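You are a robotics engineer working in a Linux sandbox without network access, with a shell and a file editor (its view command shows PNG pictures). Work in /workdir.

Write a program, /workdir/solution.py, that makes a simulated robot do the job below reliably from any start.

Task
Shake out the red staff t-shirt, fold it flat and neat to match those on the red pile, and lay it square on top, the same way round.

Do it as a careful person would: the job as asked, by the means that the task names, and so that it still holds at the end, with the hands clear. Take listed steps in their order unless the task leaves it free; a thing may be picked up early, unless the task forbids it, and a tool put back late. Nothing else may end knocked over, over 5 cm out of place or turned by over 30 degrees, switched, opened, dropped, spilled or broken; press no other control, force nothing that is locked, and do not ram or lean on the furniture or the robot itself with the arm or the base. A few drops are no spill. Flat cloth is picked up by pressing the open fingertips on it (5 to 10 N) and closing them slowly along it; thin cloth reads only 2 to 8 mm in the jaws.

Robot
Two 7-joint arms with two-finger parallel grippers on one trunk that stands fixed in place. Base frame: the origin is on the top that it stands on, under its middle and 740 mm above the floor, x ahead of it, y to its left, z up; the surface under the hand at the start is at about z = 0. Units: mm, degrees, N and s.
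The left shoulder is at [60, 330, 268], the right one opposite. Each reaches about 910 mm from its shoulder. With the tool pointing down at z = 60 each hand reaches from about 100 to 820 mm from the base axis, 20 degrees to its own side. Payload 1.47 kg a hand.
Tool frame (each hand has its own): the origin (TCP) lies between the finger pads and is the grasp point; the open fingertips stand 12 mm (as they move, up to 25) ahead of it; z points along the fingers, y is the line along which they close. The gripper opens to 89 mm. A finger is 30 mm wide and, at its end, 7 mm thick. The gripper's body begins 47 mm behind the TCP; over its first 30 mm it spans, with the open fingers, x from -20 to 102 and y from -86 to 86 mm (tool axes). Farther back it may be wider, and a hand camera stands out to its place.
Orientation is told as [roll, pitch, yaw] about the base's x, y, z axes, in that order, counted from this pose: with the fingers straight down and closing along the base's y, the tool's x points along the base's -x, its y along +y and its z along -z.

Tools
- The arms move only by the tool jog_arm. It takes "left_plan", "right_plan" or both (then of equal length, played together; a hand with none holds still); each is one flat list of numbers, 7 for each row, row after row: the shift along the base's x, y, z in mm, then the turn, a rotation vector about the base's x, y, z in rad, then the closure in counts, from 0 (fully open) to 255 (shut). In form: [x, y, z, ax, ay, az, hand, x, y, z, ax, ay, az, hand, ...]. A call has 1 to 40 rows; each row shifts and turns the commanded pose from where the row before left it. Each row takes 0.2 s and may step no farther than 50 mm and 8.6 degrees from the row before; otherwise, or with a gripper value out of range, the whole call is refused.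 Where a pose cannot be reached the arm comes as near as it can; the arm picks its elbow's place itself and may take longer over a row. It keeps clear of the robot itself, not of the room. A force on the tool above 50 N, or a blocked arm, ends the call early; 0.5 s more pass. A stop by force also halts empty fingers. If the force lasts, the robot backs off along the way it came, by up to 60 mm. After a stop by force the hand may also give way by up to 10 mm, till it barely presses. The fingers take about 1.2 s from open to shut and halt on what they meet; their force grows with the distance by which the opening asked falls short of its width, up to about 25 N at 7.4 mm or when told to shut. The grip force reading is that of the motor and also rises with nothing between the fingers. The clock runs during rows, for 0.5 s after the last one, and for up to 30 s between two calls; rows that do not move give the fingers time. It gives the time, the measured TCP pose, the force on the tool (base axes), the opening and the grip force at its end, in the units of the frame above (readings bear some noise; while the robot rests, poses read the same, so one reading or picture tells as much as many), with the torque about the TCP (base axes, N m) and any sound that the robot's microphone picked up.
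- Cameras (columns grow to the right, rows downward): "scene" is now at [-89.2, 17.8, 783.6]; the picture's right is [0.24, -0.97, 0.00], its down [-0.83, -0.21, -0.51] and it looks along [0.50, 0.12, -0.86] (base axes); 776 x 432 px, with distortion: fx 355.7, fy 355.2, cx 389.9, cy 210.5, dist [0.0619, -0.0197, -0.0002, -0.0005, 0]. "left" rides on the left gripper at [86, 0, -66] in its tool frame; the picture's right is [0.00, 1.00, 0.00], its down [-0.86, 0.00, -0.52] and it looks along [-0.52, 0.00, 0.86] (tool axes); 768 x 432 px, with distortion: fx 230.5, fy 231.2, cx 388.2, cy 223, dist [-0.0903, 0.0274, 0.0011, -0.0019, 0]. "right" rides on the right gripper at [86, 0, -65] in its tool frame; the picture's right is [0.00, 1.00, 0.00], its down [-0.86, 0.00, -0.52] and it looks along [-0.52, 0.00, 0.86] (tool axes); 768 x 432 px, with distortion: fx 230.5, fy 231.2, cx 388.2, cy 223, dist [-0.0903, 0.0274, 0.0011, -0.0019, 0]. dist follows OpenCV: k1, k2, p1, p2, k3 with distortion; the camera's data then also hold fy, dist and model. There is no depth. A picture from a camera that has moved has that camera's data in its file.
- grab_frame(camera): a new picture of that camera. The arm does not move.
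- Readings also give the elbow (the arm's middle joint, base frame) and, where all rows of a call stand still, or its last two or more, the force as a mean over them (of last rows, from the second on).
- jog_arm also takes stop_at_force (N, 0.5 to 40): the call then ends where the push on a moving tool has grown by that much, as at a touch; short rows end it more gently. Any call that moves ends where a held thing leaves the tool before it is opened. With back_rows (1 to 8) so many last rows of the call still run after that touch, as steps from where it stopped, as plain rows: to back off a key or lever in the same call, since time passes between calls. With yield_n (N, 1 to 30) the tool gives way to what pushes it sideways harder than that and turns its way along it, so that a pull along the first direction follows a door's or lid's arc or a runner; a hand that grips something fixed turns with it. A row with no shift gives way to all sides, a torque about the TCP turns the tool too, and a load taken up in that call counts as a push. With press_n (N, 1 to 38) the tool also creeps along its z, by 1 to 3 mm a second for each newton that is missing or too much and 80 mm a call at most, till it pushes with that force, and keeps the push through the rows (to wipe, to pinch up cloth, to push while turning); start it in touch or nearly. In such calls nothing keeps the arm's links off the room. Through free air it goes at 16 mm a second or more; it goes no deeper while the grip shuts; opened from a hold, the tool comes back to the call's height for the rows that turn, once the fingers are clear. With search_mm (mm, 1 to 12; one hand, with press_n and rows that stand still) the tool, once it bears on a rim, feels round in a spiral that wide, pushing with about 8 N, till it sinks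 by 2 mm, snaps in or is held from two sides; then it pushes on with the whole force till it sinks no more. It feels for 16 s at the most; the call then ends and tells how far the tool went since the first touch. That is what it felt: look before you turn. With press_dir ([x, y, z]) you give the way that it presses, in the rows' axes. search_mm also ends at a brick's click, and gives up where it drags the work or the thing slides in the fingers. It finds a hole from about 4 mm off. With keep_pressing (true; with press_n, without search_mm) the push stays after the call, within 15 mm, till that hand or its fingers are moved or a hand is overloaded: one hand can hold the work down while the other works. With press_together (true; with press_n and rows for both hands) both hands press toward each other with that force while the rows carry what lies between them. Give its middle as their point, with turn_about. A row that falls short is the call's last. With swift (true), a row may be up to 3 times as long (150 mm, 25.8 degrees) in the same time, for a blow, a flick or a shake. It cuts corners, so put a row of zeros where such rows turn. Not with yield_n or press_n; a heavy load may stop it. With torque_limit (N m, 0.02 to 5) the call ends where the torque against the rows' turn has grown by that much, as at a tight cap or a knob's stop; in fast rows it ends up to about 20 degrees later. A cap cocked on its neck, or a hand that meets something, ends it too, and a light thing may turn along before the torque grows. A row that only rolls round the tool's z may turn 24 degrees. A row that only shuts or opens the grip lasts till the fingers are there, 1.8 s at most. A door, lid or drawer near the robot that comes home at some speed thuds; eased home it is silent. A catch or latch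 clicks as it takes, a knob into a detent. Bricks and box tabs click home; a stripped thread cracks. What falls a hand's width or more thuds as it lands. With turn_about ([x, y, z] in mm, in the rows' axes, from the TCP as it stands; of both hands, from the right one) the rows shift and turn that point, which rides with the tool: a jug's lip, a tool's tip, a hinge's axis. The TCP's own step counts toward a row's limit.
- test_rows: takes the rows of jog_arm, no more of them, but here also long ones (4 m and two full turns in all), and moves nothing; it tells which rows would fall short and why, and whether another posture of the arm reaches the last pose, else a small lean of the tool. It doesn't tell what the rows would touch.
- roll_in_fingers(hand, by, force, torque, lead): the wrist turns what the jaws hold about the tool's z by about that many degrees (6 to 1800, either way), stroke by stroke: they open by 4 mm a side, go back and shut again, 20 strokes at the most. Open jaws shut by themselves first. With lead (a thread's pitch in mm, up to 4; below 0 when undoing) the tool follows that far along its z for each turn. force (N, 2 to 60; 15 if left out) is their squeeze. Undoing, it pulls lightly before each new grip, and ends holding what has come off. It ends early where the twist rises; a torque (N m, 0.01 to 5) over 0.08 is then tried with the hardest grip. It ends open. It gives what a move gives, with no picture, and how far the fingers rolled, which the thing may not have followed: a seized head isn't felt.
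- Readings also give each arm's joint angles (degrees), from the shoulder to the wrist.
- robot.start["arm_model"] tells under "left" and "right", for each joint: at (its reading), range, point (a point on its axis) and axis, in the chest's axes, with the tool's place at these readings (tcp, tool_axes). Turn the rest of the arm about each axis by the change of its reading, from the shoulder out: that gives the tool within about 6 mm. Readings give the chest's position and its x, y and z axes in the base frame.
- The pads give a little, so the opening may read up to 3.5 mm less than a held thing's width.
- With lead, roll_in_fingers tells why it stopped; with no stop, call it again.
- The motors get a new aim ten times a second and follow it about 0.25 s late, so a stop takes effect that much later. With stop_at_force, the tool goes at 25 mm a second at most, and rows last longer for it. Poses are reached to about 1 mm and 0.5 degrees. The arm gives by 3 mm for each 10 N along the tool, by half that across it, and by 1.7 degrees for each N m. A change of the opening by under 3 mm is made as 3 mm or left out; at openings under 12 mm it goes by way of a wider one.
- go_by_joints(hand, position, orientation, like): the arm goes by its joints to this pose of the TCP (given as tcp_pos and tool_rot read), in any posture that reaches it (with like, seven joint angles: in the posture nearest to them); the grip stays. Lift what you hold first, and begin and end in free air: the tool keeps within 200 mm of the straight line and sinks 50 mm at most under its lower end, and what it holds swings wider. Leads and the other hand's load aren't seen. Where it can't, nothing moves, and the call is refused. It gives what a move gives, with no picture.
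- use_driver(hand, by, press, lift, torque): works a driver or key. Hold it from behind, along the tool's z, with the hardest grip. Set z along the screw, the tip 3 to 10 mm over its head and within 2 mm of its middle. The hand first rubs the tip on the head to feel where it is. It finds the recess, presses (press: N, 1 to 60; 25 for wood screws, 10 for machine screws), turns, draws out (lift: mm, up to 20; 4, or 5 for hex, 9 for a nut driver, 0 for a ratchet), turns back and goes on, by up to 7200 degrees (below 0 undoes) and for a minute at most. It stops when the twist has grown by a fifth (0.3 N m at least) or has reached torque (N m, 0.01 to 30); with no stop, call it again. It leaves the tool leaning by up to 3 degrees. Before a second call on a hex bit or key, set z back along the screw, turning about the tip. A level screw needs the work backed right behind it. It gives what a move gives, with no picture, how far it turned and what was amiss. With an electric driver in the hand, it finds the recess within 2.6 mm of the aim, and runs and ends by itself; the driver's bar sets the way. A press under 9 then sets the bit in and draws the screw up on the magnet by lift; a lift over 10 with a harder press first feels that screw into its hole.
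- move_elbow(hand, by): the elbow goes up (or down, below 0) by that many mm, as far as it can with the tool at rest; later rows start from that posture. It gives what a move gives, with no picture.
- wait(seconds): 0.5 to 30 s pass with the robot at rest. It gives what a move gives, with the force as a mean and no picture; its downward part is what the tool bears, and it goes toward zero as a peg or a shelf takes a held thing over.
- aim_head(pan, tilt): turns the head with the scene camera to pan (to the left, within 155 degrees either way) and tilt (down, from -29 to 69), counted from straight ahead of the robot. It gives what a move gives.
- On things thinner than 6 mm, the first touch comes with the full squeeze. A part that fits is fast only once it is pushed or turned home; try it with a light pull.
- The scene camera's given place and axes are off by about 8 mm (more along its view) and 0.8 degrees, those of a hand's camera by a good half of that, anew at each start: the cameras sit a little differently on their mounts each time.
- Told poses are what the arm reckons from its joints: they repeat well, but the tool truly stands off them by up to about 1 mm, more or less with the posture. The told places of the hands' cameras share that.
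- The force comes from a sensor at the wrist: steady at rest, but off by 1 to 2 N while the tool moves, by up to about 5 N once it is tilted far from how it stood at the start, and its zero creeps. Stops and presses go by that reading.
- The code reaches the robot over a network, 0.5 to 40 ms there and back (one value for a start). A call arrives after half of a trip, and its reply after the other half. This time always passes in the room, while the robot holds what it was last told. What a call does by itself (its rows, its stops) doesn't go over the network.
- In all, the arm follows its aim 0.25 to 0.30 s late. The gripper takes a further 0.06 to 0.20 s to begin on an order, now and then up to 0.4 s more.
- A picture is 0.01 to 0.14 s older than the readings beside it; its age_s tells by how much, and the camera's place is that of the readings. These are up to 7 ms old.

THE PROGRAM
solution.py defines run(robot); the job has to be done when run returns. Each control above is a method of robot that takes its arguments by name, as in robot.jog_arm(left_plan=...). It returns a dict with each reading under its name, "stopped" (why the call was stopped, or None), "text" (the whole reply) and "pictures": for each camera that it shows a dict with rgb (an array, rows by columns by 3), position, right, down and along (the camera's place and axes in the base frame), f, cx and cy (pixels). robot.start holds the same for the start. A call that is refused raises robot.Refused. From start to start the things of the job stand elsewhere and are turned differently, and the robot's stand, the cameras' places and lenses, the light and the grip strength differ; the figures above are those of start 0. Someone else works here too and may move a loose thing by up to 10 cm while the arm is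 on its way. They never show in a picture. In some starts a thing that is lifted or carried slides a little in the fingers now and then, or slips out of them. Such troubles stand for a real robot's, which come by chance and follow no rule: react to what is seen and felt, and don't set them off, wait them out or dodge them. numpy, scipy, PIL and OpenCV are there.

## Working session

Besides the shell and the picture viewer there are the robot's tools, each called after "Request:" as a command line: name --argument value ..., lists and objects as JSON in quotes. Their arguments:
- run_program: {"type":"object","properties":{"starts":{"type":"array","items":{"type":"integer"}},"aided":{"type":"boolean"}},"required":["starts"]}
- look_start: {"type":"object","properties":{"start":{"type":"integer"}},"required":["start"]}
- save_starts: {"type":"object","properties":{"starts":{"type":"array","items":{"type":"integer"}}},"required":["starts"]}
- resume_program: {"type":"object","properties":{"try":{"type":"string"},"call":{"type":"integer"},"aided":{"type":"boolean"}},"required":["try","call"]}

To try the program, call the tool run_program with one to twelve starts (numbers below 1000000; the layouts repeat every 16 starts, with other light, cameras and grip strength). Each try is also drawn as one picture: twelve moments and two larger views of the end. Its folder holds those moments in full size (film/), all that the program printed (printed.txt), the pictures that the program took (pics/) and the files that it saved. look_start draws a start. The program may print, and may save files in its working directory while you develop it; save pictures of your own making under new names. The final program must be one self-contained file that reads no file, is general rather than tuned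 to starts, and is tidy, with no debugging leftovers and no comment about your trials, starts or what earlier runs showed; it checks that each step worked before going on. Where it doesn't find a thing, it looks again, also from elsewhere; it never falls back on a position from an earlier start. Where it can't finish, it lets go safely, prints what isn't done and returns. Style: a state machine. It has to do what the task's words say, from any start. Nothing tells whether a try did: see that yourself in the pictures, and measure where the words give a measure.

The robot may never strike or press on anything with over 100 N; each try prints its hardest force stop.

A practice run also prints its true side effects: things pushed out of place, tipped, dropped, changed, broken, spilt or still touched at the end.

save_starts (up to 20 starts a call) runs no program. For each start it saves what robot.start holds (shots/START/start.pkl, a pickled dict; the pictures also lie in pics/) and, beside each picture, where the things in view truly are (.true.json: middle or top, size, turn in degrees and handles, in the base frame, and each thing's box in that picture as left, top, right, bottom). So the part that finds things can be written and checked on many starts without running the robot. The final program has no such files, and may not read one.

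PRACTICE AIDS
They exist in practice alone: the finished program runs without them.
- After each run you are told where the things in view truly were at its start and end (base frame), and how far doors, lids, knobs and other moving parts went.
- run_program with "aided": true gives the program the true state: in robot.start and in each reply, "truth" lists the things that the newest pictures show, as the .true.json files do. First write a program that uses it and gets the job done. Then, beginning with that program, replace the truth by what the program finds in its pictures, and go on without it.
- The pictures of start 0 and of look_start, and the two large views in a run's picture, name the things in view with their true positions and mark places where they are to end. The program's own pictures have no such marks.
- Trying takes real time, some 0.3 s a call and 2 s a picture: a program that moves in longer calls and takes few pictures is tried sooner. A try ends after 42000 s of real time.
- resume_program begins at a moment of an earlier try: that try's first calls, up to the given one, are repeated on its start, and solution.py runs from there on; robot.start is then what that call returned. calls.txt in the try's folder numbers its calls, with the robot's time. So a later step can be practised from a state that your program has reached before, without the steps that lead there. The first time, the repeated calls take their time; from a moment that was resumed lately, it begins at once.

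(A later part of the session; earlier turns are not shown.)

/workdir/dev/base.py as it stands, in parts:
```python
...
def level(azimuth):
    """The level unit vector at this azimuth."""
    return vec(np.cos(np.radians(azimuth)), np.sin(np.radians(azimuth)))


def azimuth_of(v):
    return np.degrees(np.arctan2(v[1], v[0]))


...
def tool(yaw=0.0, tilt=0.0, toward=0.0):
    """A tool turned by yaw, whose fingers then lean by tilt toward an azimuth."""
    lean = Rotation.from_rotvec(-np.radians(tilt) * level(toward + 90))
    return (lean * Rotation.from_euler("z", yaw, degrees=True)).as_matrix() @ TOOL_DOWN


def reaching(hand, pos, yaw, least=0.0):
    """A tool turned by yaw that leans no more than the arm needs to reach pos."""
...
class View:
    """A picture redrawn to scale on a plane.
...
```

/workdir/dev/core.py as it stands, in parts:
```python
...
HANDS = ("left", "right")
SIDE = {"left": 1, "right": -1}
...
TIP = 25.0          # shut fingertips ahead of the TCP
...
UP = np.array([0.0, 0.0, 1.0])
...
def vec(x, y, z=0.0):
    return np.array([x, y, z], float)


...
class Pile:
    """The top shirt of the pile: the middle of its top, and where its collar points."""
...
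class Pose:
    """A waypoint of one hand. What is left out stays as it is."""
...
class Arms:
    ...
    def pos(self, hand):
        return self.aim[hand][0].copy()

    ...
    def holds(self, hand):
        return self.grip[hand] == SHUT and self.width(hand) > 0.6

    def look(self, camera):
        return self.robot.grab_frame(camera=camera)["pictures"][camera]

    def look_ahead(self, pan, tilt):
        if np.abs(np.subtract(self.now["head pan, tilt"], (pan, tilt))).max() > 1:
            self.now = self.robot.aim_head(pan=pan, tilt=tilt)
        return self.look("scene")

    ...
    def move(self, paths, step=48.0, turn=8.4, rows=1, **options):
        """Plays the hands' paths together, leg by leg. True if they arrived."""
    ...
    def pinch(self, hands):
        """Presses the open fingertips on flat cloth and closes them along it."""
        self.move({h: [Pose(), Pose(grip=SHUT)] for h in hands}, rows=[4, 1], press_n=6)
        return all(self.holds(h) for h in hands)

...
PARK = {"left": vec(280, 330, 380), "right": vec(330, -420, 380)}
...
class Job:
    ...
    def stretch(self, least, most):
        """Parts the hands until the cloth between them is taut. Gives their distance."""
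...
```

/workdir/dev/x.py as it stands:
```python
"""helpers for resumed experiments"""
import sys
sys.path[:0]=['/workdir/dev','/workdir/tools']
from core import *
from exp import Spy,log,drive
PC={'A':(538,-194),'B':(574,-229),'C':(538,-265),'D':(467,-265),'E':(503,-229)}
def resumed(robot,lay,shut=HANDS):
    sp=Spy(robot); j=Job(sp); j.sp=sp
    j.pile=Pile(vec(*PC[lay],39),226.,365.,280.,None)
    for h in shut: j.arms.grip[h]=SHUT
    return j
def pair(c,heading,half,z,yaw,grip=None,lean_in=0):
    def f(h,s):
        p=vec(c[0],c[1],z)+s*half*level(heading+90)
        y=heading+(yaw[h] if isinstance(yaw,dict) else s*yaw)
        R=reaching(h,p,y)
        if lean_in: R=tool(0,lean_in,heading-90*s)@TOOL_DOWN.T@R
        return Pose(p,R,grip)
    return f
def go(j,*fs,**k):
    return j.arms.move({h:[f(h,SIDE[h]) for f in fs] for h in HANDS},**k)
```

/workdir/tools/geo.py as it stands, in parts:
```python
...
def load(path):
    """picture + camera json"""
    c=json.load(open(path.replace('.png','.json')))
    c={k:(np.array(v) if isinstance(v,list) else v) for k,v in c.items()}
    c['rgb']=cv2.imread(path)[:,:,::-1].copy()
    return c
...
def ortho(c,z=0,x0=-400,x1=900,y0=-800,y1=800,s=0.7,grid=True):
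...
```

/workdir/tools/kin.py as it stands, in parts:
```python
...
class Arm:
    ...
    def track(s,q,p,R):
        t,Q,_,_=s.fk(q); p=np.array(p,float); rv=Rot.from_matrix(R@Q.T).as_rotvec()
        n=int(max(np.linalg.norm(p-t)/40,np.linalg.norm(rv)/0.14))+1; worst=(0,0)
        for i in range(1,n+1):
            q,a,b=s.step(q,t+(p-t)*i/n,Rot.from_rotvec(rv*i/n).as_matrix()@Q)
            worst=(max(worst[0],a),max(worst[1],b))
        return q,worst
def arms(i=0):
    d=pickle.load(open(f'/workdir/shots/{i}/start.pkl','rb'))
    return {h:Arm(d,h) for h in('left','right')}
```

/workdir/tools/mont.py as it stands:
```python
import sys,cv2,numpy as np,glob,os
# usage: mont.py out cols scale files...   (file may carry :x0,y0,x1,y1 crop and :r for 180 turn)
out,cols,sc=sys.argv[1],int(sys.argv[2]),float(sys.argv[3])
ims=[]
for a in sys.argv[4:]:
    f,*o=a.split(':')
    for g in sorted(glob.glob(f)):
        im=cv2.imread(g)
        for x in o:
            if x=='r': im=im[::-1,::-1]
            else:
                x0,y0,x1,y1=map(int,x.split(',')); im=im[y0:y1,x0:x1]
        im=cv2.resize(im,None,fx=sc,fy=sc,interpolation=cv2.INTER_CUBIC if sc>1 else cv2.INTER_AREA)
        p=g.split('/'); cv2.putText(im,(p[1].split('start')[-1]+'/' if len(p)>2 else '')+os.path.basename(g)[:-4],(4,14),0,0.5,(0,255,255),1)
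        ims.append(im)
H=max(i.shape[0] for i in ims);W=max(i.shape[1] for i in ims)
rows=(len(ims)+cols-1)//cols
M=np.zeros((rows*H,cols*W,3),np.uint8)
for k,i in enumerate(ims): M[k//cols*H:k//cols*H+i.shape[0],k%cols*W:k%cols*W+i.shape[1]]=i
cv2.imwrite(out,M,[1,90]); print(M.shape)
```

```bash
cd /workdir; cat > tools/orth.py <<'E'
import sys,glob,cv2,numpy as np
sys.path.insert(0,'/workdir/tools')
from geo import *
# usage: orth.py out cols z x0,x1,y0,y1 scale files...
out,cols,z=sys.argv[1],int(sys.argv[2]),float(sys.argv[3]); box=list(map(int,sys.argv[4].split(','))); sc=float(sys.argv[5])
ims=[]
for a in sys.argv[6:]:
    for g in sorted(glob.glob(a)):
        im=ortho(load(g),z,*box,s=sc); p=g.split('/')
        cv2.putText(im,p[1].split('start')[-1]+'/'+p[-1][:-4],(40,im.shape[0]-6),0,0.5,(0,255,255),1); ims.append(im)
H,W=ims[0].shape[:2]; rows=(len(ims)+cols-1)//cols; M=np.zeros((rows*H,cols*W,3),np.uint8)
for k,i in enumerate(ims): M[k//cols*H:k//cols*H+H,k%cols*W:k%cols*W+W]=i
cv2.imwrite(out,M,[1,90]); print(M.shape)
E
python tools/orth.py viz/a.jpg 2 5 100,760,-520,330 0.9 runs/008_start10/pics/037_scene.png; sed -n 24,34p runs/008_start10/calls.txt | tr '\n' ';'; head -7 runs/008_start10/log.txt | cut -c1-150
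```

```text
(594, 1530, 3)
24 43.5 s grab_frame;25 43.6 s grab_frame;26 48.5 s jog_arm;27 51.5 s jog_arm;28 52.9 s aim_head;29 52.9 s grab_frame;30 55.7 s jog_arm;31 55.7 s grab_frame;32 55.7 s grab_frame;33 62.1 s jog_arm;34 66.3 s jog_arm;[lay top] t=48.5 real=121 stop=None
    l [503.3, 146.8, 133.5] [-0.7, -0.5, 70.4] F [0.5, -8.8, 0.1] w 5.1 gf 28.2 q [22.4, 8.3, 0.3, 123.6, -0.8, 47.4, -86.5]
    r [503.9, -269.2, 133.2] [0.3, -0.3, -70.6] F [-0.1, 8.9, 0.1] w 4.5 gf 28.1 q [108.0, -58.7, -84.9, 125.0, -61.5, 76.3, -58.4]
[let go] t=51.5 real=224 stop=None
    l [482.1, 208.9, 279.9] [0.0, -1.0, 70.4] F [0.4, -0.1, -0.1] w 89.0 gf 0.1 q [19.3, -7.5, -2.6, 116.5, -1.5, 70.9, -92.4]
    r [482.4, -328.3, 280.0] [-0.1, -0.9, -71.0] F [0.2, 0.0, 0.1] w 89.0 gf 0.1 q [95.8, -55.2, -65.0, 115.7, -49.1, 94.2, -68.1]
  truth own [[514.0, -258.0, 87.0], [499.0, 161.0, 3.0], [382.0, 206.0, 1.0], [277.0, -265.0, 28.0]] neck [209.0, -47.0, 2.0] top 90.0 open 0.5 corner
```

View /workdir/viz/a.jpg

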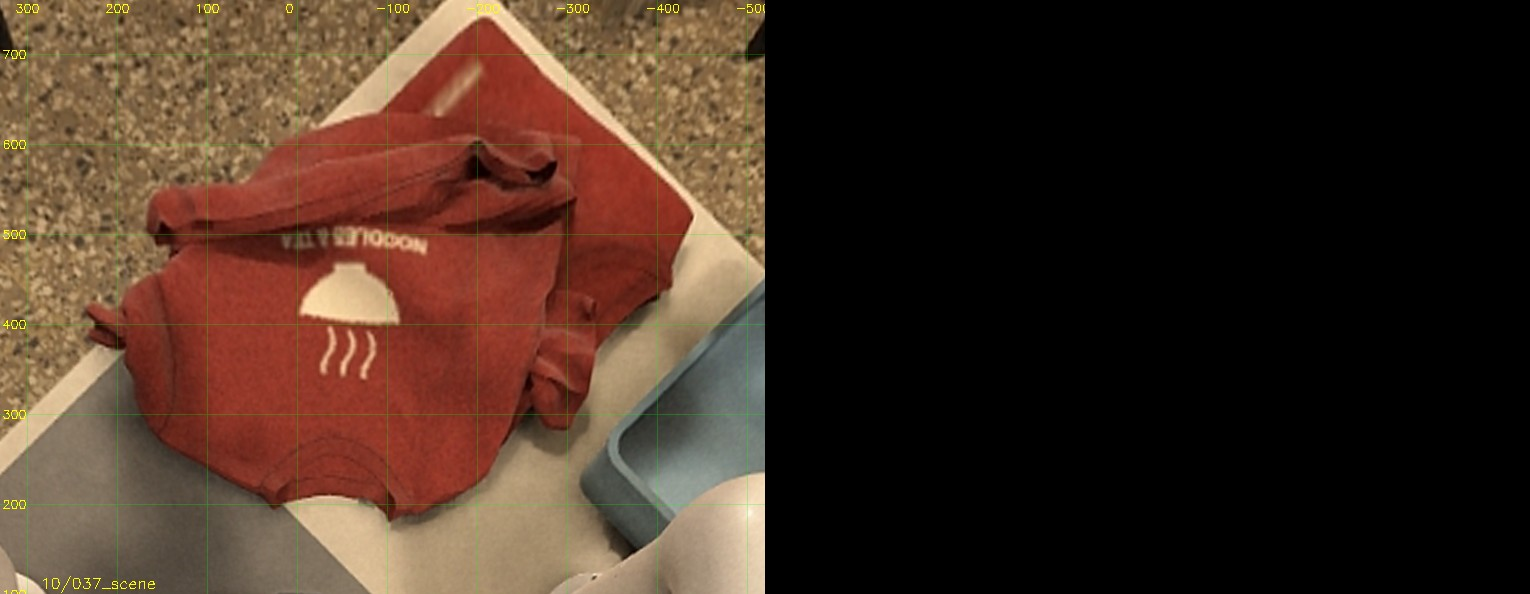

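```bash
cd /workdir; cat > tools/k2.py <<'E'
import sys; sys.path[:0]=['/workdir/tools','/workdir/dev']
from kin import *; from x import *
A=arms(0)
print(np.degrees(A['left'].lim).round().tolist())
def best(a,q,tip,yaw,tilts,az):
    for t in tilts:
        R=tool(yaw,t,az); q2,w=a.track(q,tip-25*R[:,2],R)
        if w[0]<2 and w[1]<1.5: return q2,t,0
    return q2,t,w[0]
for h,yaw,b in(('left',46,22),('left',226,22),('right',-134,265),('right',46,265)):
  for T,pc in PC.items():
    P=Pile(vec(*pc,39),226.,365.,280.,None); a=A[h]; q=a.q0.copy()
    for y in np.linspace(0,yaw,5): q,w=a.track(q,P.at(b-188,269,100),tool(y))
    out=''; t=0
    for off,z in((269,-39),(200,250),(70,510),(-40,400),(-140,285),(0,150),(140,10)):
        tip=P.at(b-188,off,z)
        az=-44 if h=='left' else azimuth_of(tip-vec(60,-330))
        q,t,e=best(a,q,tip,yaw,range(max(0,t-40),101,10),az)
        out+=f' {t}'+(f'!{e:.0f}' if e else '')
    print(h,yaw,T,out)
E
time python tools/k2.py
```

```text
[[-175.0, 175.0], [-116.0, 118.0], [-175.0, 175.0], [-3.0, 181.0], [-175.0, 175.0], [-95.0, 178.0], [-175.0, 175.0]]
left 46 A  0 0 40 40 50 10 0
left 46 B  0 0 40 50 60 20 0
left 46 C  0 0 40 50 60 20 0
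left 46 D  0 0 30 40 40 10 0
left 46 E  0 0 30 40 50 10 0
left 226 A  0 0 40 40 50 10 0
left 226 B  0 0 40 50 60 20 0
left 226 C  0 0 40 50 60 20 0
left 226 D  0 0 30 40 40 10 0
left 226 E  0 0 30 40 50 10 0
right -134 A  0 0 0 0 0 0 0
right -134 B  0 0 0 0 0 0 0
right -134 C  0 0 0 0 0 0 0
right -134 D  0 0 0 0 0 0 0
right -134 E  0 0 0 0 0 0 0
right 46 A  0 0 0 0 50 10 0
right 46 B  0 0 10 50 50 20 0
right 46 C  0 0 10 60 60 20 0
right 46 D  0 0 0 0 100!10 90 60
right 46 E  0 0 0 0 80 40 0
real	0m6.767s
user	0m6.742s
sys	0m0.107s
```

```bash
cd /workdir; cat >> dev/x.py <<'E'
def tipped(h,tip,yaw,least=0,az=None):
    R=reaching(h,tip+25*UP,yaw,least)
    return Pose(tip-TIP*R[:,2],R)
def slay(j,off,half,Lh,bh=290,bf=-20,be=282):
    P=j.pile; a=j.arms
    def at(b,z,zr=0): return lambda h,s: tipped(h,P.at(b-188,off+s*half,z-39+(zr if s<0 else 0)),46+70*s)
    go(j,at(bh+30,Lh+70),at(bh+15,Lh+15),at(bh-20,Lh-10),at(bf,Lh-(bh-bf)+20),at(bf+20,Lh-(bh-bf)-5),at(be-70,80,20),at(be,14,39))
def side(j,pb,off0):
    P=j.pile; a=j.arms; Y={'left':46,'right':-134}
    def at(off,z,tl,tr=0):
        def f(h,s):
            R=tool(Y[h],tl if s>0 else tr,-44); return Pose(P.at(pb[h]-188,off,z)-TIP*R[:,2],R)
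        return f
    return at
E
cat > solution.py <<'E'
import sys
sys.path.insert(0,'/workdir/dev')
from x import *
def run(robot):
    j=resumed(robot,'E',()); a=j.arms; P=j.pile
    S={'left':vec(266,111),'right':vec(266,-205)}
    a.move({h:[Pose(S[h]+100*UP,tool(60*SIDE[h]),110),Pose(S[h]+26*UP)] for h in HANDS})
    a.look('left'); a.look('right')
    if not a.pinch(HANDS): return
    go(j,pair(vec(340,-47),0,155,250,60),pair(vec(380,-47),0,150,500,65),pair(vec(330,-47),0,145,700,70))
    span=j.stretch(290,400); log('span',span)
    a.look_ahead(0,35); T=j.sp.T
    Lh=np.mean([a.pos(h)[2]+25*a.aim[h][1][2,2] for h in HANDS])-np.mean([c[2] for c in T['own_corners'][:2]]); log('Lh',Lh)
    half=span/2-3
    slay(j,129,half,Lh)
    a.move({h:[Pose(grip=120),Pose(a.pos(h)+vec(0,0,90)+15*level(226))] for h in HANDS})
    Y={'left':46,'right':-134}
    a.move({'left':Pose(P.at(-150,400,200),tool(46),85),'right':Pose(P.at(150,-100,250),tool(-90),85)})
    a.look_ahead(-10,55)
    pb={'left':24,'right':272}
    a.move({h:[Pose(P.at(pb[h]-188,269,100),tool(Y[h]),85),Pose(P.at(pb[h]-188,269,30-39))] for h in HANDS})
    a.look('left'); a.look('right')
    if not a.pinch(HANDS): return
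    at=side(j,pb,269)
    go(j,at(200,200,10),at(110,450,40),at(130,540,50))
    a.look_ahead(-10,40)
    if not all(a.holds(h) for h in HANDS): return
    go(j,at(100,490,50),at(-40,365,55),at(-155,250,60),at(-135,225,60),at(60,75,35,20),at(125,18,30,30))
    a.move({h:[Pose(grip=150),Pose(a.pos(h)+vec(0,0,60)+50*level(136))] for h in HANDS})
    a.move({'left':Pose(P.at(-150,400,250),tool(46)),'right':Pose(P.at(0,0,330)+vec(-60,0),tool(-30))})
    a.look('right'); a.move({'right':Pose(PARK['right'],tool())}); a.look_ahead(-15,52)
E
```

```text
(no output)
```

Request:
resume_program --try "008_start10" --call 29 --aided true

```text
start 10: the program ran to its end; ended at 88 s after 19 calls; force stops 0; side effects: staff shirt is still touched; picture: runs/017_start10/film.png
truly, at the start (base frame, mm): red staff t-shirt middle [352.0, 38.0, 46.0], its own corners (two of the hem, then the upper outer ends) [[388.0, -63.0, 2.0], [379.0, -27.0, 1.0], [447.0, -5.0, 30.0], [436.0, -14.0, 4.0]], the middle of its top edge [328.0, 96.0, 79.0], 12% lying open; folded staff t-shirt middle [503.0, -229.0, 29.0], turned 136.0 degrees; folded staff t-shirt middle [502.0, -236.0, 9.0], turned 134.0 degrees; laundry basket middle [251.0, -499.0, 45.0], turned 135.0 degrees
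truly, at the end (base frame, mm): red staff t-shirt middle [418.0, -145.0, 35.0], its own corners (two of the hem, then the upper outer ends) [[539.0, -373.0, 41.0], [251.0, -149.0, 2.0], [258.0, 77.0, 10.0], [583.0, -260.0, 52.0]], the middle of its top edge [309.0, -184.0, 31.0], 39% lying open; folded staff t-shirt middle [503.0, -229.0, 29.0], turned 136.0 degrees; folded staff t-shirt middle [502.0, -236.0, 9.0], turned 134.0 degrees; laundry basket middle [251.0, -499.0, 45.0], turned 135.0 degrees
```

```bash
cd /workdir; cut -c1-200 runs/017_start10/log.txt; ls runs/017_start10/pics | grep png | tr '\n' ' '; python tools/mont.py viz/a.jpg 2 0.9 'runs/017_start10/pics/04*.png' 'runs/017_start10/pics/05*.png'; tail -19 runs/017_start10/calls.txt | tr '\n' ';'
```

```text
jog t=55.4 L[266, 111, 26][0, 0, 60] F[-0.8, 0.1, 1.6] w50.9 R[266, -205, 27][0, 0, -60] F[-0.2, 0.2, 1.5] w50.9 
  pic left own [[512, -257, 88], [499, 161, 3], [382, 206, 1], [276, -264, 28]] neck [210, -47, 2] top 90.0 corners [[278, 160, 2], [278, -294, 30], [568, -298, 48], [546, 161, 4]]
  pic right own [[512, -257, 88], [499, 161, 3], [382, 206, 1], [276, -264, 28]] neck [210, -47, 2] top 90.0 corners [[278, 160, 2], [278, -294, 30], [568, -298, 48], [546, 161, 4]]
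jog t=58.8 L[270, 108, 28][0, 0, 60] F[2.6, -2.0, 6.8] w3.2 R[267, -204, 27][0, 0, -60] F[1.0, 1.1, 6.1] w4.5 
jog t=62.7 L[326, 102, 696][-36, 12, 66] F[-0.7, -0.4, 0.6] w3.2 R[328, -193, 698][36, 4, -69] F[-0.6, 0.0, 0.0] w3.8 
jog t=63.6 L[327, 114, 696][-36, 12, 66] F[-0.6, -0.3, 0.4] w3.2 R[329, -206, 698][36, 4, -69] F[-0.2, 0.1, 0.0] w3.8 
jog t=64.4 L[327, 126, 696][-36, 12, 66] F[-0.4, -1.2, 0.7] w3.2 R[328, -218, 698][36, 4, -69] F[0.0, 0.8, 0.1] w3.8 
jog t=65.2 L[327, 137, 695][-36, 12, 66] F[-0.4, -3.8, 0.8] w3.2 R[328, -229, 698][37, 4, -68] F[0.0, 3.4, 0.2] w3.8 
span 365
aim t=66.5 L[327, 137, 695][-36, 12, 66] F[-0.5, -3.9, 0.9] w3.2 R[328, -230, 698][37, 4, -69] F[0.0, 3.6, 0.1] w3.8 
  pic scene own [[429, -278, 137], [388, 68, 86], [308, 156, 510], [282, -242, 561]] neck [288, -29, 656] top 706.0 corners [[311, 165, 509], [325, -303, 532], [429, -278, 137], [389, 192, 471]]
Lh 568.8027316061966
jog t=72.8 L[216, -82, 38][0, 0, 116] F[4.1, -2.9, 1.6] w3.2 R[471, -331, 76][0, 0, -24] F[-2.6, 4.5, 0.8] w3.8 
jog t=75.0 L[202, -90, 125][1, 0, 116] F[0.3, 0.0, 0.0] w47.4 R[462, -345, 167][0, 0, -24] F[0.2, -0.1, 0.4] w46.7 
jog t=77.5 L[316, 160, 234][1, 0, 46] F[0.2, -0.2, 0.1] w59.2 R[469, -408, 287][0, 0, -90] F[-0.2, -0.2, 0.5] w59.5 
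aim t=78.7 L[316, 160, 234][1, 0, 46] F[0.4, 0.1, 0.1] w59.2 R[469, -408, 287][0, 0, -90] F[-0.1, 0.0, 0.4] w59.5 
  pic scene own [[541, -371, 41], [262, -164, 1], [261, 79, 10], [585, -261, 52]] neck [322, -201, 39] top 85.0 corners [[279, 104, 7], [192, -55, 2], [500, -381, 47], [672, -221, 50]]
jog t=81.7 L[421, 78, 26][1, 0, 46] F[0.2, 0.0, 0.6] w59.2 R[249, -104, 29][0, 0, -134] F[-0.8, -0.6, 2.9] w60.2 
  pic left own [[541, -371, 41], [263, -165, 1], [261, 79, 10], [585, -261, 52]] neck [322, -201, 37] top 85.0 corners [[279, 104, 7], [189, -55, 2], [500, -381, 47], [672, -221, 51]]
  pic right own [[541, -371, 41], [263, -165, 1], [261, 79, 10], [585, -261, 52]] neck [322, -201, 37] top 85.0 corners [[279, 104, 7], [189, -55, 2], [500, -381, 47], [672, -221, 51]]
jog t=88.1 L[423, 77, 24][0, 0, 46] F[1.6, -2.0, 5.7] w0.0 R[250, -103, 30][-1, 0, -134] F[-0.2, -0.7, 7.2] w3.5 
039_scene.png 041_left.png 042_right.png 051_scene.png 058_scene.png 060_left.png 061_right.png (778, 1396, 3)
30 55.4 s jog_arm;31 55.4 s grab_frame;32 55.5 s grab_frame;33 58.8 s jog_arm;34 62.7 s jog_arm;35 63.6 s jog_arm;36 64.4 s jog_arm;37 65.2 s jog_arm;38 66.5 s aim_head;39 66.5 s grab_frame;40 72.8 s jog_arm;41 75.0 s jog_arm;42 77.5 s jog_arm;43 78.7 s aim_head;44 78.7 s grab_frame;45 81.7 s jog_arm;46 81.7 s grab_frame;47 81.7 s grab_frame;48 88.1 s jog_arm;
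```

View /workdir/viz/a.jpg

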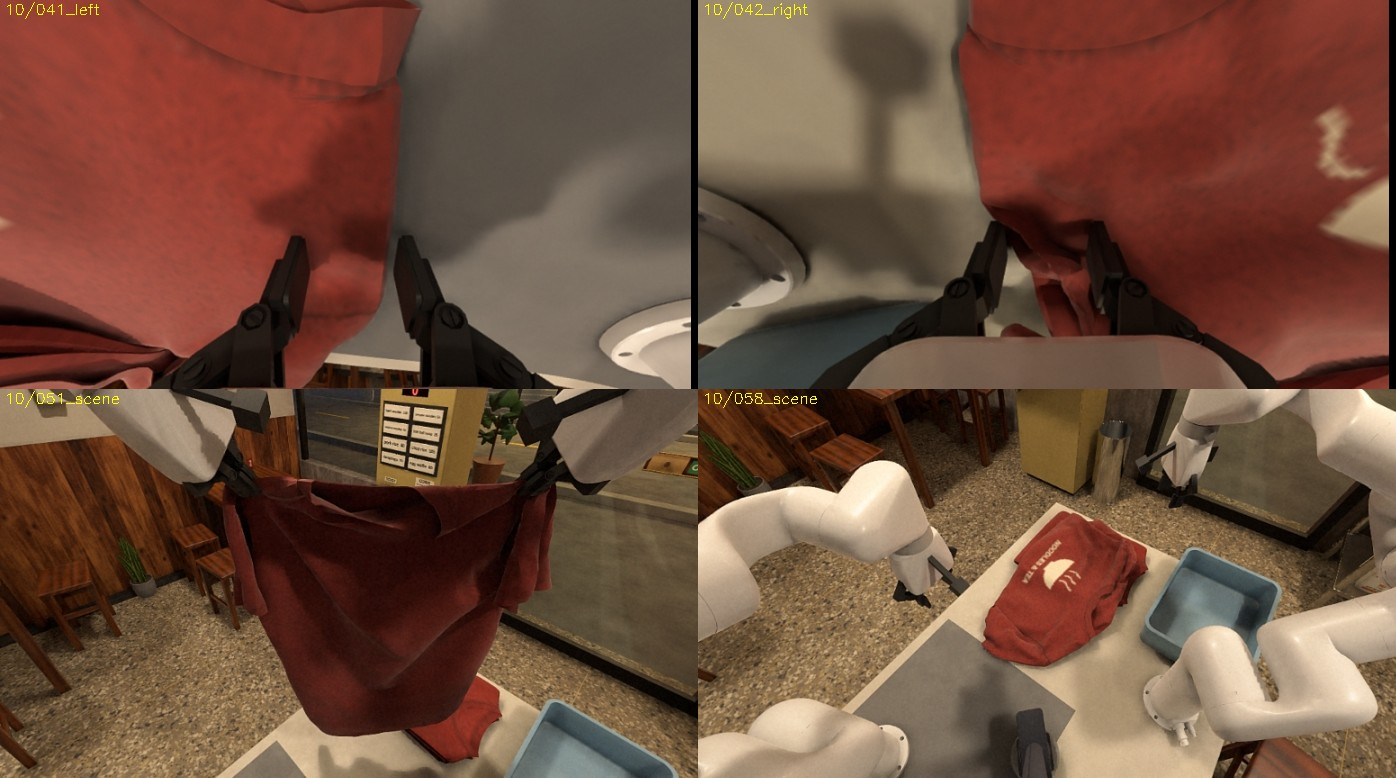

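```bash
cd /workdir; python tools/orth.py viz/a.jpg 2 20 100,760,-480,230 1.0 runs/017_start10/pics/058_scene.png; python tools/mont.py viz/b.jpg 2 0.8 'runs/017_start10/pics/06*.png'; python - <<'E'
import cv2,numpy as np
a=cv2.imread('/workdir/viz/a.jpg')[:,:710]; b=cv2.imread('/workdir/viz/b.jpg'); h=b.shape[0]; w=b.shape[1]//2
b=np.vstack([b[:,:w],b[:,w:]]); H=max(a.shape[0],b.shape[0]); M=np.zeros((H,a.shape[1]+w,3),np.uint8); M[:a.shape[0],:a.shape[1]]=a; M[:b.shape[0],a.shape[1]:]=b; cv2.imwrite('/workdir/viz/a.jpg',M)
E
```

```text
(660, 1420, 3)
(346, 1228, 3)
```

View /workdir/viz/a.jpg

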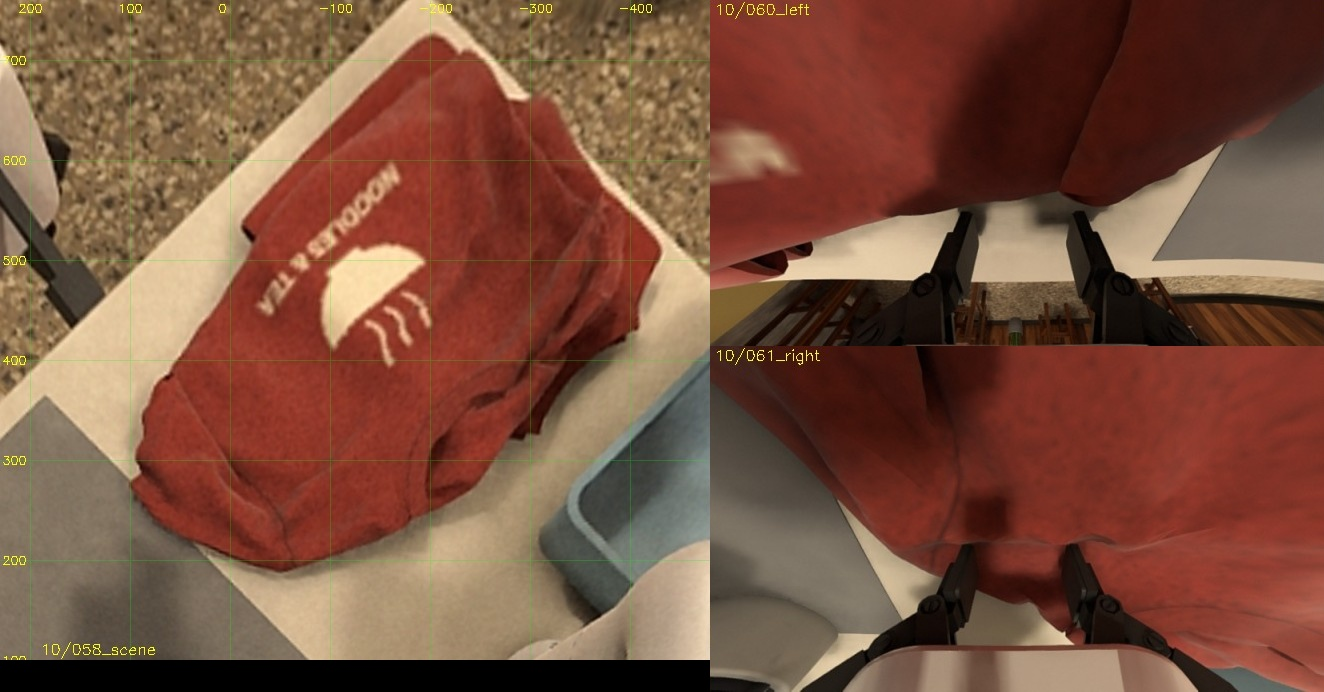

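```bash
cd /workdir; ls runs/017_start10/film; python tools/mont.py viz/a.jpg 2 1 'runs/017_start10/film/0[789]*.png' 'runs/017_start10/film/10*.png'; python - <<'E'
import json
d=json.load(open('/workdir/shots/10/pics/000_scene.true.json'))
print(json.dumps(d)[:2500])
E
```

```text
00_44s.png
01_52s.png
02_53s.png
03_59s.png
04_64s.png
05_67s.png
06_67s.png
07_73s.png
08_79s.png
09_79s.png
10_88s.png
11_88s.png
(800, 1280, 3)
{"time_s": 0.0, "things": [{"name": "red staff t-shirt", "centre": [352.0, 38.0, 46.0], "corners": [[230.0, 43.0, 70.0], [342.0, -101.0, 15.0], [476.0, 45.0, 5.0], [406.0, 153.0, 10.0]], "top_z": 141.0, "own_corners": [[388.0, -63.0, 2.0], [379.0, -27.0, 1.0], [447.0, -5.0, 30.0], [436.0, -14.0, 4.0]], "lies_open": 0.12, "neck": [328.0, 96.0, 79.0], "box": [380, 169, 481, 247]}, {"name": "folded staff t-shirt", "centre": [503.0, -229.0, 29.0], "size": [286.0, 372.0, 20.0], "yaw": 136.0, "tilt": 0, "foot_top_z": [20.0, 39.0], "box": [457, 120, 624, 255]}, {"name": "folded staff t-shirt", "centre": [502.0, -236.0, 9.0], "size": [286.0, 372.0, 20.0], "yaw": 134.0, "tilt": 0, "foot_top_z": [-4.0, 22.0], "box": [457, 156, 610, 255]}, {"name": "laundry basket", "centre": [251.0, -499.0, 45.0], "size": [310.0, 240.0, 90.0], "yaw": 135.0, "tilt": 0, "foot_top_z": [0.0, 90.0], "box": [571, 218, 797, 386]}]}
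```

View /workdir/viz/a.jpg

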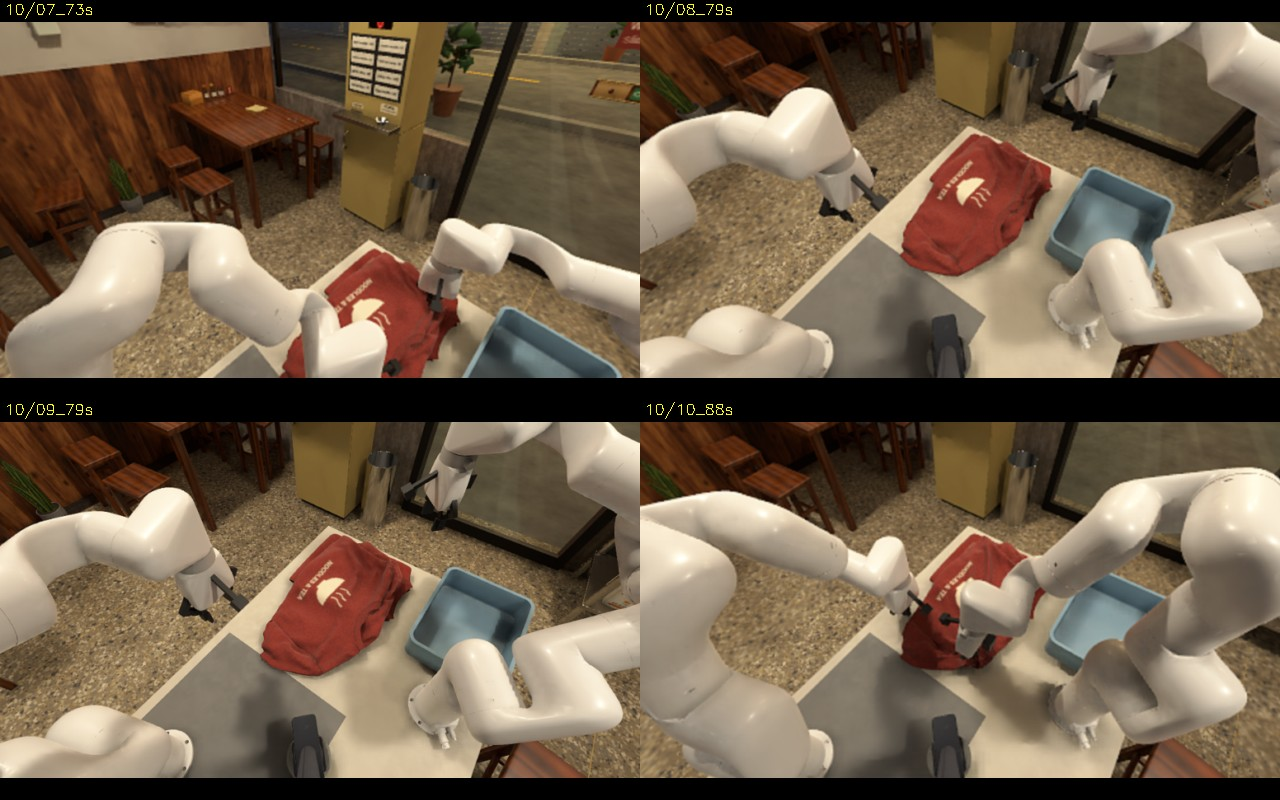

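```bash
cd /workdir
cat > solution.py <<'E'
import sys
sys.path.insert(0,'/workdir/dev')
from x import *
def run(robot):
    j=resumed(robot,'E',()); a=j.arms; P=j.pile
    S={'left':vec(431,5),'right':vec(248,-137)}; Y={'left':38,'right':-142}
    a.move({h:[Pose(S[h]+150*UP,tool(Y[h]),85),Pose(S[h]+34*UP)] for h in HANDS})
    a.look('left'); a.look('right')
    if not a.pinch(HANDS): return
    d=np.linalg.norm(S['left']-S['right']); pb={'left':22,'right':22+d}
    at=side(j,pb,269)
    go(j,at(200,200,10),at(110,450,40),at(130,560,50))
    a.look_ahead(-10,40); a.look('right')
    if not all(a.holds(h) for h in HANDS): return
    go(j,at(110,500,50),at(-70,360,55),at(-185,245,60),step=35); a.look('scene')
    go(j,at(-120,240,60),at(80,85,35,20),at(125,18,30,30),step=35)
    a.look('scene')
    a.move({h:[Pose(grip=150),Pose(a.pos(h)+vec(0,0,60)+50*level(136))] for h in HANDS})
    a.move({'left':Pose(P.at(-150,400,250),tool(46)),'right':Pose(P.at(0,0,330)+vec(-60,0),tool(-30))})
    a.look('right'); a.move({'right':Pose(PARK['right'],tool())}); a.look_ahead(-15,52)
E
```

```text
(no output)
```

Request:
resume_program --try "017_start10" --call 44 --aided true

```text
start 10: the program ran to its end; ended at 106 s after 18 calls; force stops 0; side effects: none; picture: runs/018_start10/film.png
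truly, at the start (base frame, mm): red staff t-shirt middle [352.0, 38.0, 46.0], its own corners (two of the hem, then the upper outer ends) [[388.0, -63.0, 2.0], [379.0, -27.0, 1.0], [447.0, -5.0, 30.0], [436.0, -14.0, 4.0]], the middle of its top edge [328.0, 96.0, 79.0], 12% lying open; folded staff t-shirt middle [503.0, -229.0, 29.0], turned 136.0 degrees; folded staff t-shirt middle [502.0, -236.0, 9.0], turned 134.0 degrees; laundry basket middle [251.0, -499.0, 45.0], turned 135.0 degrees
truly, at the end (base frame, mm): red staff t-shirt middle [547.0, -185.0, 54.0], its own corners (two of the hem, then the upper outer ends) [[478.0, -240.0, 41.0], [403.0, -210.0, 45.0], [537.0, -229.0, 54.0], [550.0, -194.0, 44.0]], the middle of its top edge [428.0, -235.0, 58.0], 28% lying open; laundry basket middle [251.0, -499.0, 45.0], turned 135.0 degrees; folded staff t-shirt middle [503.0, -229.0, 29.0], turned 136.0 degrees
```

```bash
cd /workdir; cut -c1-200 runs/018_start10/log.txt; ls runs/018_start10/pics | grep png | tr '\n' ' '; python tools/mont.py viz/a.jpg 2 0.9 'runs/018_start10/pics/06[4-9]*.png' 'runs/018_start10/pics/07*.png' 'runs/018_start10/pics/08*.png'; tail -19 runs/018_start10/calls.txt | tr '\n' ';'
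```

```text
jog t=81.7 L[431, 4, 34][0, 0, 38] F[0.1, 0.0, 0.1] w59.2 R[248, -138, 33][0, 0, -142] F[-0.4, 0.0, 1.8] w60.2 
  pic left own [[541, -371, 41], [263, -164, 1], [261, 79, 10], [585, -261, 52]] neck [321, -201, 35] top 84.0 corners [[279, 104, 6], [192, -55, 2], [500, -381, 47], [671, -221, 51]]
  pic right own [[541, -371, 41], [263, -164, 1], [261, 79, 10], [585, -261, 52]] neck [321, -201, 35] top 84.0 corners [[279, 104, 6], [192, -55, 2], [500, -381, 47], [671, -221, 51]]
jog t=85.4 L[432, 3, 30][0, 0, 38] F[0.6, -0.5, 6.5] w4.5 R[249, -136, 34][0, 0, -142] F[0.2, 0.5, 5.6] w5.1 
jog t=89.1 L[510, -4, 612][-50, 0, 46] F[-1.1, -0.8, 0.8] w3.8 R[364, -188, 612][0, 0, -134] F[0.1, 0.0, 0.0] w4.8 
aim t=90.3 L[510, -5, 611][-50, 0, 46] F[-1.1, -0.8, 0.8] w3.8 R[364, -188, 612][0, 0, -134] F[0.3, 0.2, 0.0] w4.8 
  pic scene own [[401, -134, 176], [357, -165, 539], [384, -66, 397], [473, -89, 179]] neck [378, -181, 516] top 613.0 corners [[333, -189, 569], [348, -229, 571], [614, -42, 287], [538, 7, 599]]
  pic right own [[402, -136, 176], [357, -165, 539], [385, -66, 397], [474, -91, 179]] neck [378, -181, 516] top 613.0 corners [[333, -189, 569], [348, -229, 571], [615, -43, 287], [538, 7, 599]]
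jog t=94.0 L[735, -221, 294][-60, 0, 46] F[-1.8, -0.9, 1.6] w3.8 R[590, -405, 309][0, 0, -134] F[-0.1, 0.4, 0.4] w4.8 
  pic scene own [[479, -240, 41], [583, -383, 236], [599, -283, 93], [550, -194, 46]] neck [602, -399, 215] top 309.0 corners [[649, -145, 61], [478, -227, 41], [575, -447, 268], [788, -223, 179]]
jog t=97.3 L[519, -13, 76][-30, 0, 46] F[-0.5, -1.0, 1.8] w3.8 R[357, -182, 79][30, 0, -134] F[0.7, 0.1, 1.4] w4.8 
  pic scene own [[478, -240, 41], [403, -210, 45], [536, -229, 54], [550, -194, 43]] neck [426, -233, 58] top 85.0 corners [[544, 2, 61], [339, -213, 61], [529, -373, 46], [746, -200, 14]]
jog t=99.9 L[484, 22, 135][-30, 0, 46] F[-0.2, -0.1, 1.2] w36.8 R[322, -147, 139][30, 0, -134] F[-0.2, 0.3, 0.8] w36.8 
jog t=103.0 L[319, 159, 286][0, 0, 46] F[0.4, 0.1, 0.2] w36.8 R[443, -230, 369][0, 0, -30] F[-0.7, 0.1, 0.5] w36.8 
  pic right own [[478, -240, 41], [403, -210, 45], [537, -229, 54], [550, -194, 44]] neck [428, -235, 58] top 83.0 corners [[541, 4, 51], [340, -198, 71], [529, -374, 45], [746, -201, 13]]
jog t=104.6 L[320, 158, 286][0, 0, 46] F[0.0, 0.1, -0.1] w36.8 R[329, -422, 380][0, 0, 0] F[-0.4, 0.1, 0.8] w36.8 
aim t=105.7 L[320, 158, 286][0, 0, 46] F[0.2, 0.0, 0.1] w36.8 R[330, -422, 380][0, 0, 0] F[0.0, 0.5, 0.6] w36.8 
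  pic scene own [[478, -240, 41], [403, -210, 45], [537, -229, 54], [550, -194, 44]] neck [428, -235, 58] top 83.0 corners [[541, 4, 51], [340, -198, 71], [529, -374, 45], [746, -201, 13]]
060_scene.png 062_left.png 063_right.png 068_scene.png 069_right.png 071_scene.png 073_scene.png 077_right.png 080_scene.png (1167, 1396, 3)
44 78.7 s grab_frame;45 81.7 s jog_arm;46 81.7 s grab_frame;47 81.7 s grab_frame;48 85.4 s jog_arm;49 89.1 s jog_arm;50 90.3 s aim_head;51 90.3 s grab_frame;52 90.3 s grab_frame;53 94.0 s jog_arm;54 94.1 s grab_frame;55 97.3 s jog_arm;56 97.4 s grab_frame;57 99.9 s jog_arm;58 103.0 s jog_arm;59 103.0 s grab_frame;60 104.6 s jog_arm;61 105.7 s aim_head;62 105.7 s grab_frame;
```

View /workdir/viz/a.jpg

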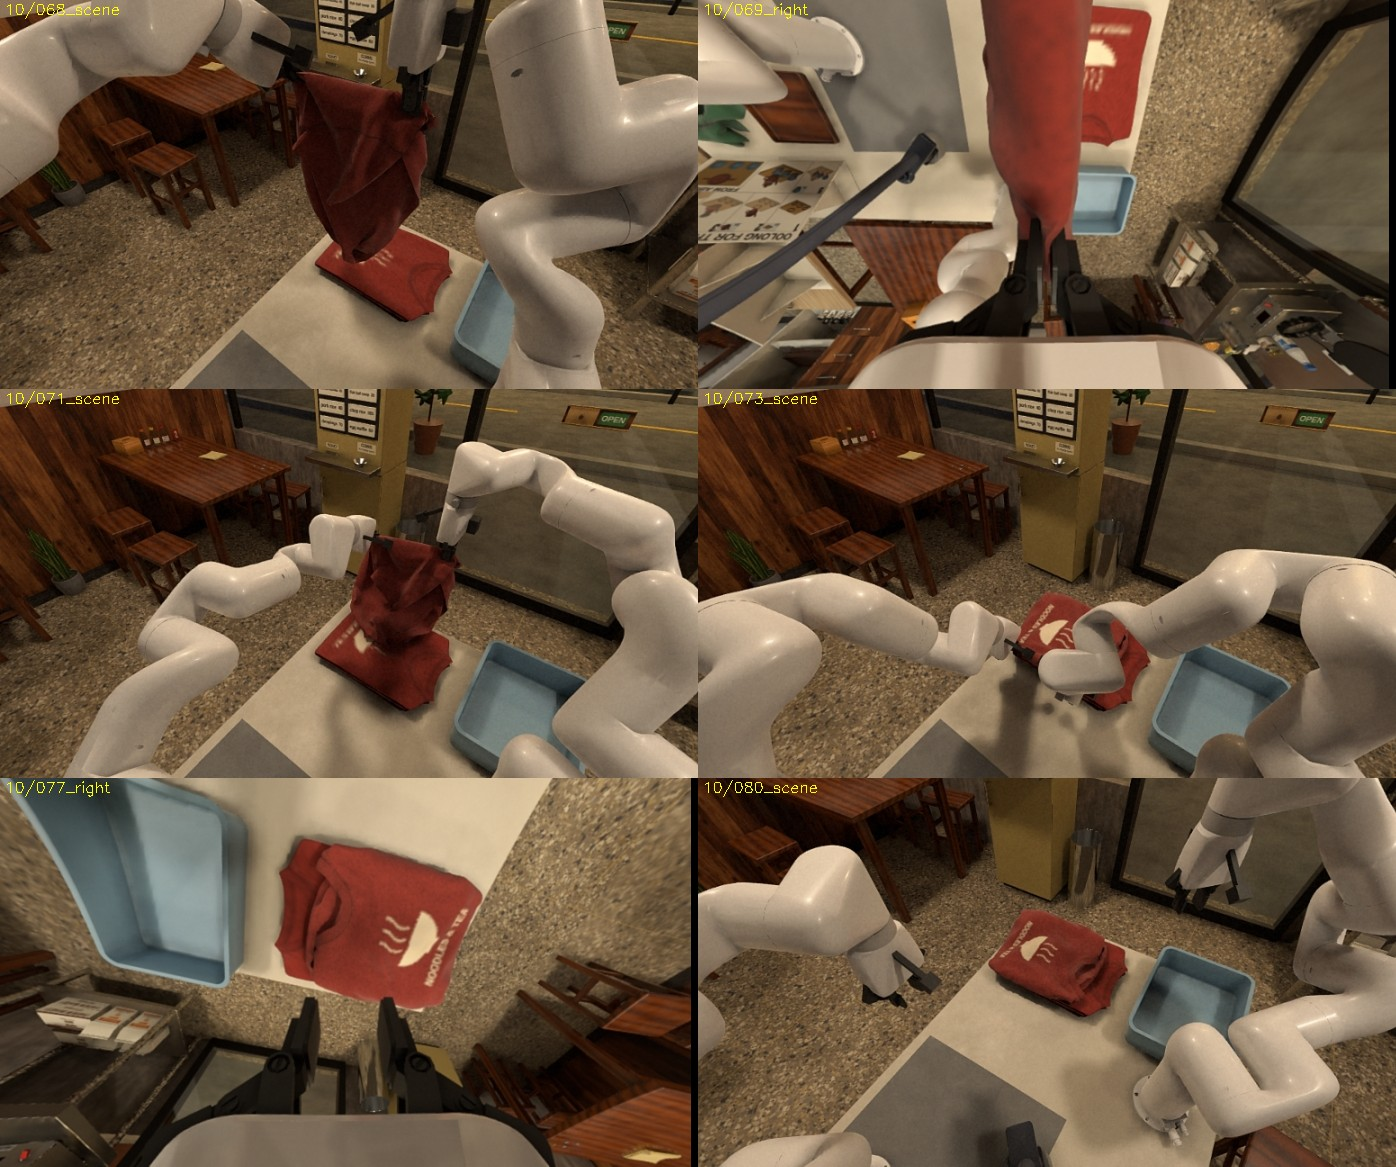

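```bash
cd /workdir
cat > tools/pv.py <<'E'
import sys,glob,cv2,numpy as np
sys.path[:0]=['/workdir/tools','/workdir/dev']
from geo import load
from x import *
# usage: pv.py out cols z layout|x,y,az scale reachS,reachT[,offT] files...   view in pile axes (collar down), pile outline drawn
def pv(g,z,pc,sc=1.5,reach=(250,230,0)):
    c=load(g); P=Pile(vec(pc[0],pc[1],z),pc[2] if len(pc)>2 else 226.,372,286,None); o=reach[2] if len(reach)>2 else 0
    v=View(c,P.at(0,o),level(P.azimuth),-level(P.azimuth-90),reach[:2],1/sc)
    im=np.clip((v.rgb-4)*1.25,0,255).astype(np.uint8)[:,:,::-1].copy()
    px=lambda s,t:(int((reach[1]-t+o)*sc),int((reach[0]+s)*sc))
    ov=im.copy(); cv2.polylines(ov,[np.array([px(-186,143),px(-186,-143),px(153,-143),px(186,-70),px(186,70),px(153,143)])],True,(0,255,0),1)
    for s in range(-200,201,100):
        for t in range(-200,501,100): cv2.drawMarker(ov,px(s,t),(0,255,255),0,8)
    im=cv2.addWeighted(im,.4,ov,.6,0); p=g.split('/')
    cv2.putText(im,p[1].split('start')[-1]+'/'+p[-1][:-4],(4,14),0,0.5,(0,255,255),1); return im
def sheet(ims,cols,out):
    H,W=ims[0].shape[:2]; rows=(len(ims)+cols-1)//cols; M=np.zeros((rows*H,cols*W,3),np.uint8)
    for k,i in enumerate(ims): M[k//cols*H:k//cols*H+H,k%cols*W:k%cols*W+W]=i
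    cv2.imwrite(out,M,[1,90]); print(M.shape)
if __name__=='__main__':
    out,cols,z,lay,sc,reach=sys.argv[1:7]
    pc=PC[lay] if lay in PC else list(map(float,lay.split(',')))
    sheet([pv(g,float(z),pc,float(sc),tuple(map(int,reach.split(',')))) for a in sys.argv[7:] for g in sorted(glob.glob(a))],int(cols),out)
E
python tools/pv.py viz/a.jpg 2 65 E 1.4 250,230 runs/018_start10/pics/077_right.png runs/018_start10/pics/080_scene.png
```

```text
(701, 1290, 3)
```

View /workdir/viz/a.jpg

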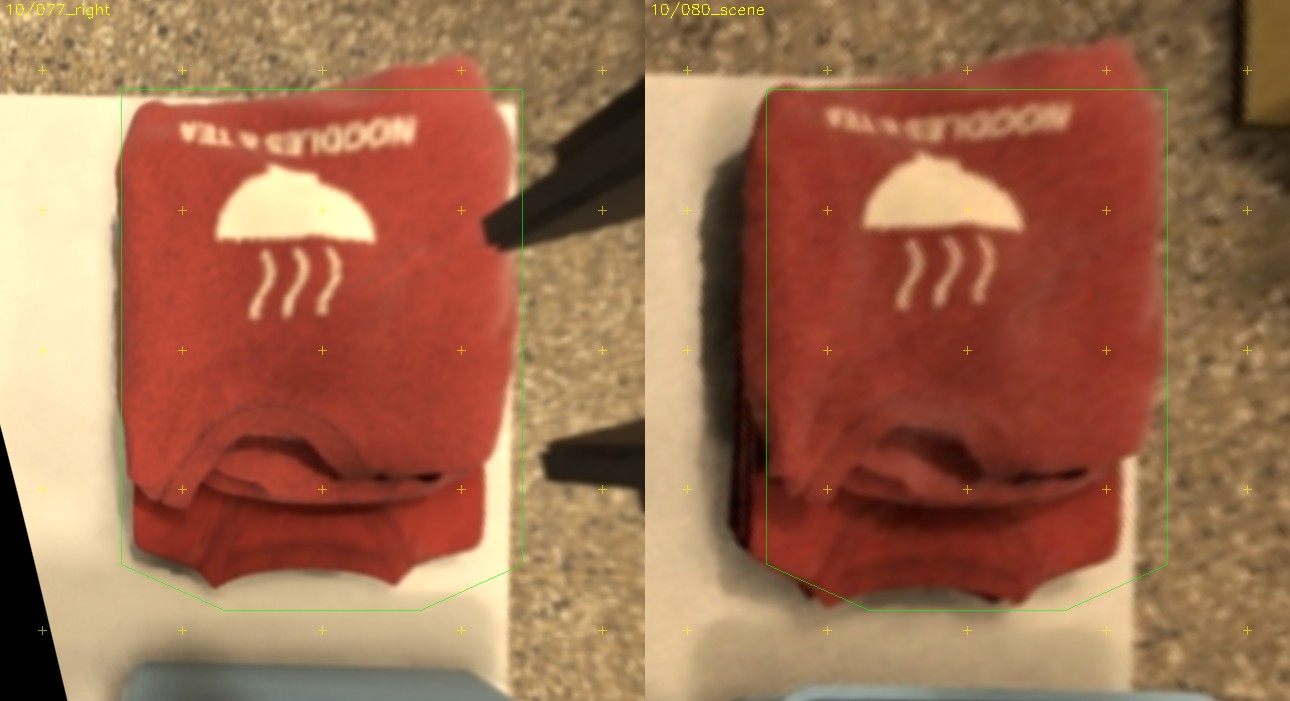

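```bash
cd /workdir; python tools/mont.py viz/a.jpg 3 1.2 'runs/008_start10/pics/04[68]_scene.png:180,0,620,400' 'runs/008_start10/pics/060_right.png:160,0,600,400' 'runs/017_start10/pics/051_scene.png:200,0,640,400' 'runs/007_start10/pics/028_scene.png:180,32,620,432' 'runs/018_start10/pics/068_scene.png:200,0,640,400'
```

```text
(960, 1584, 3)
```

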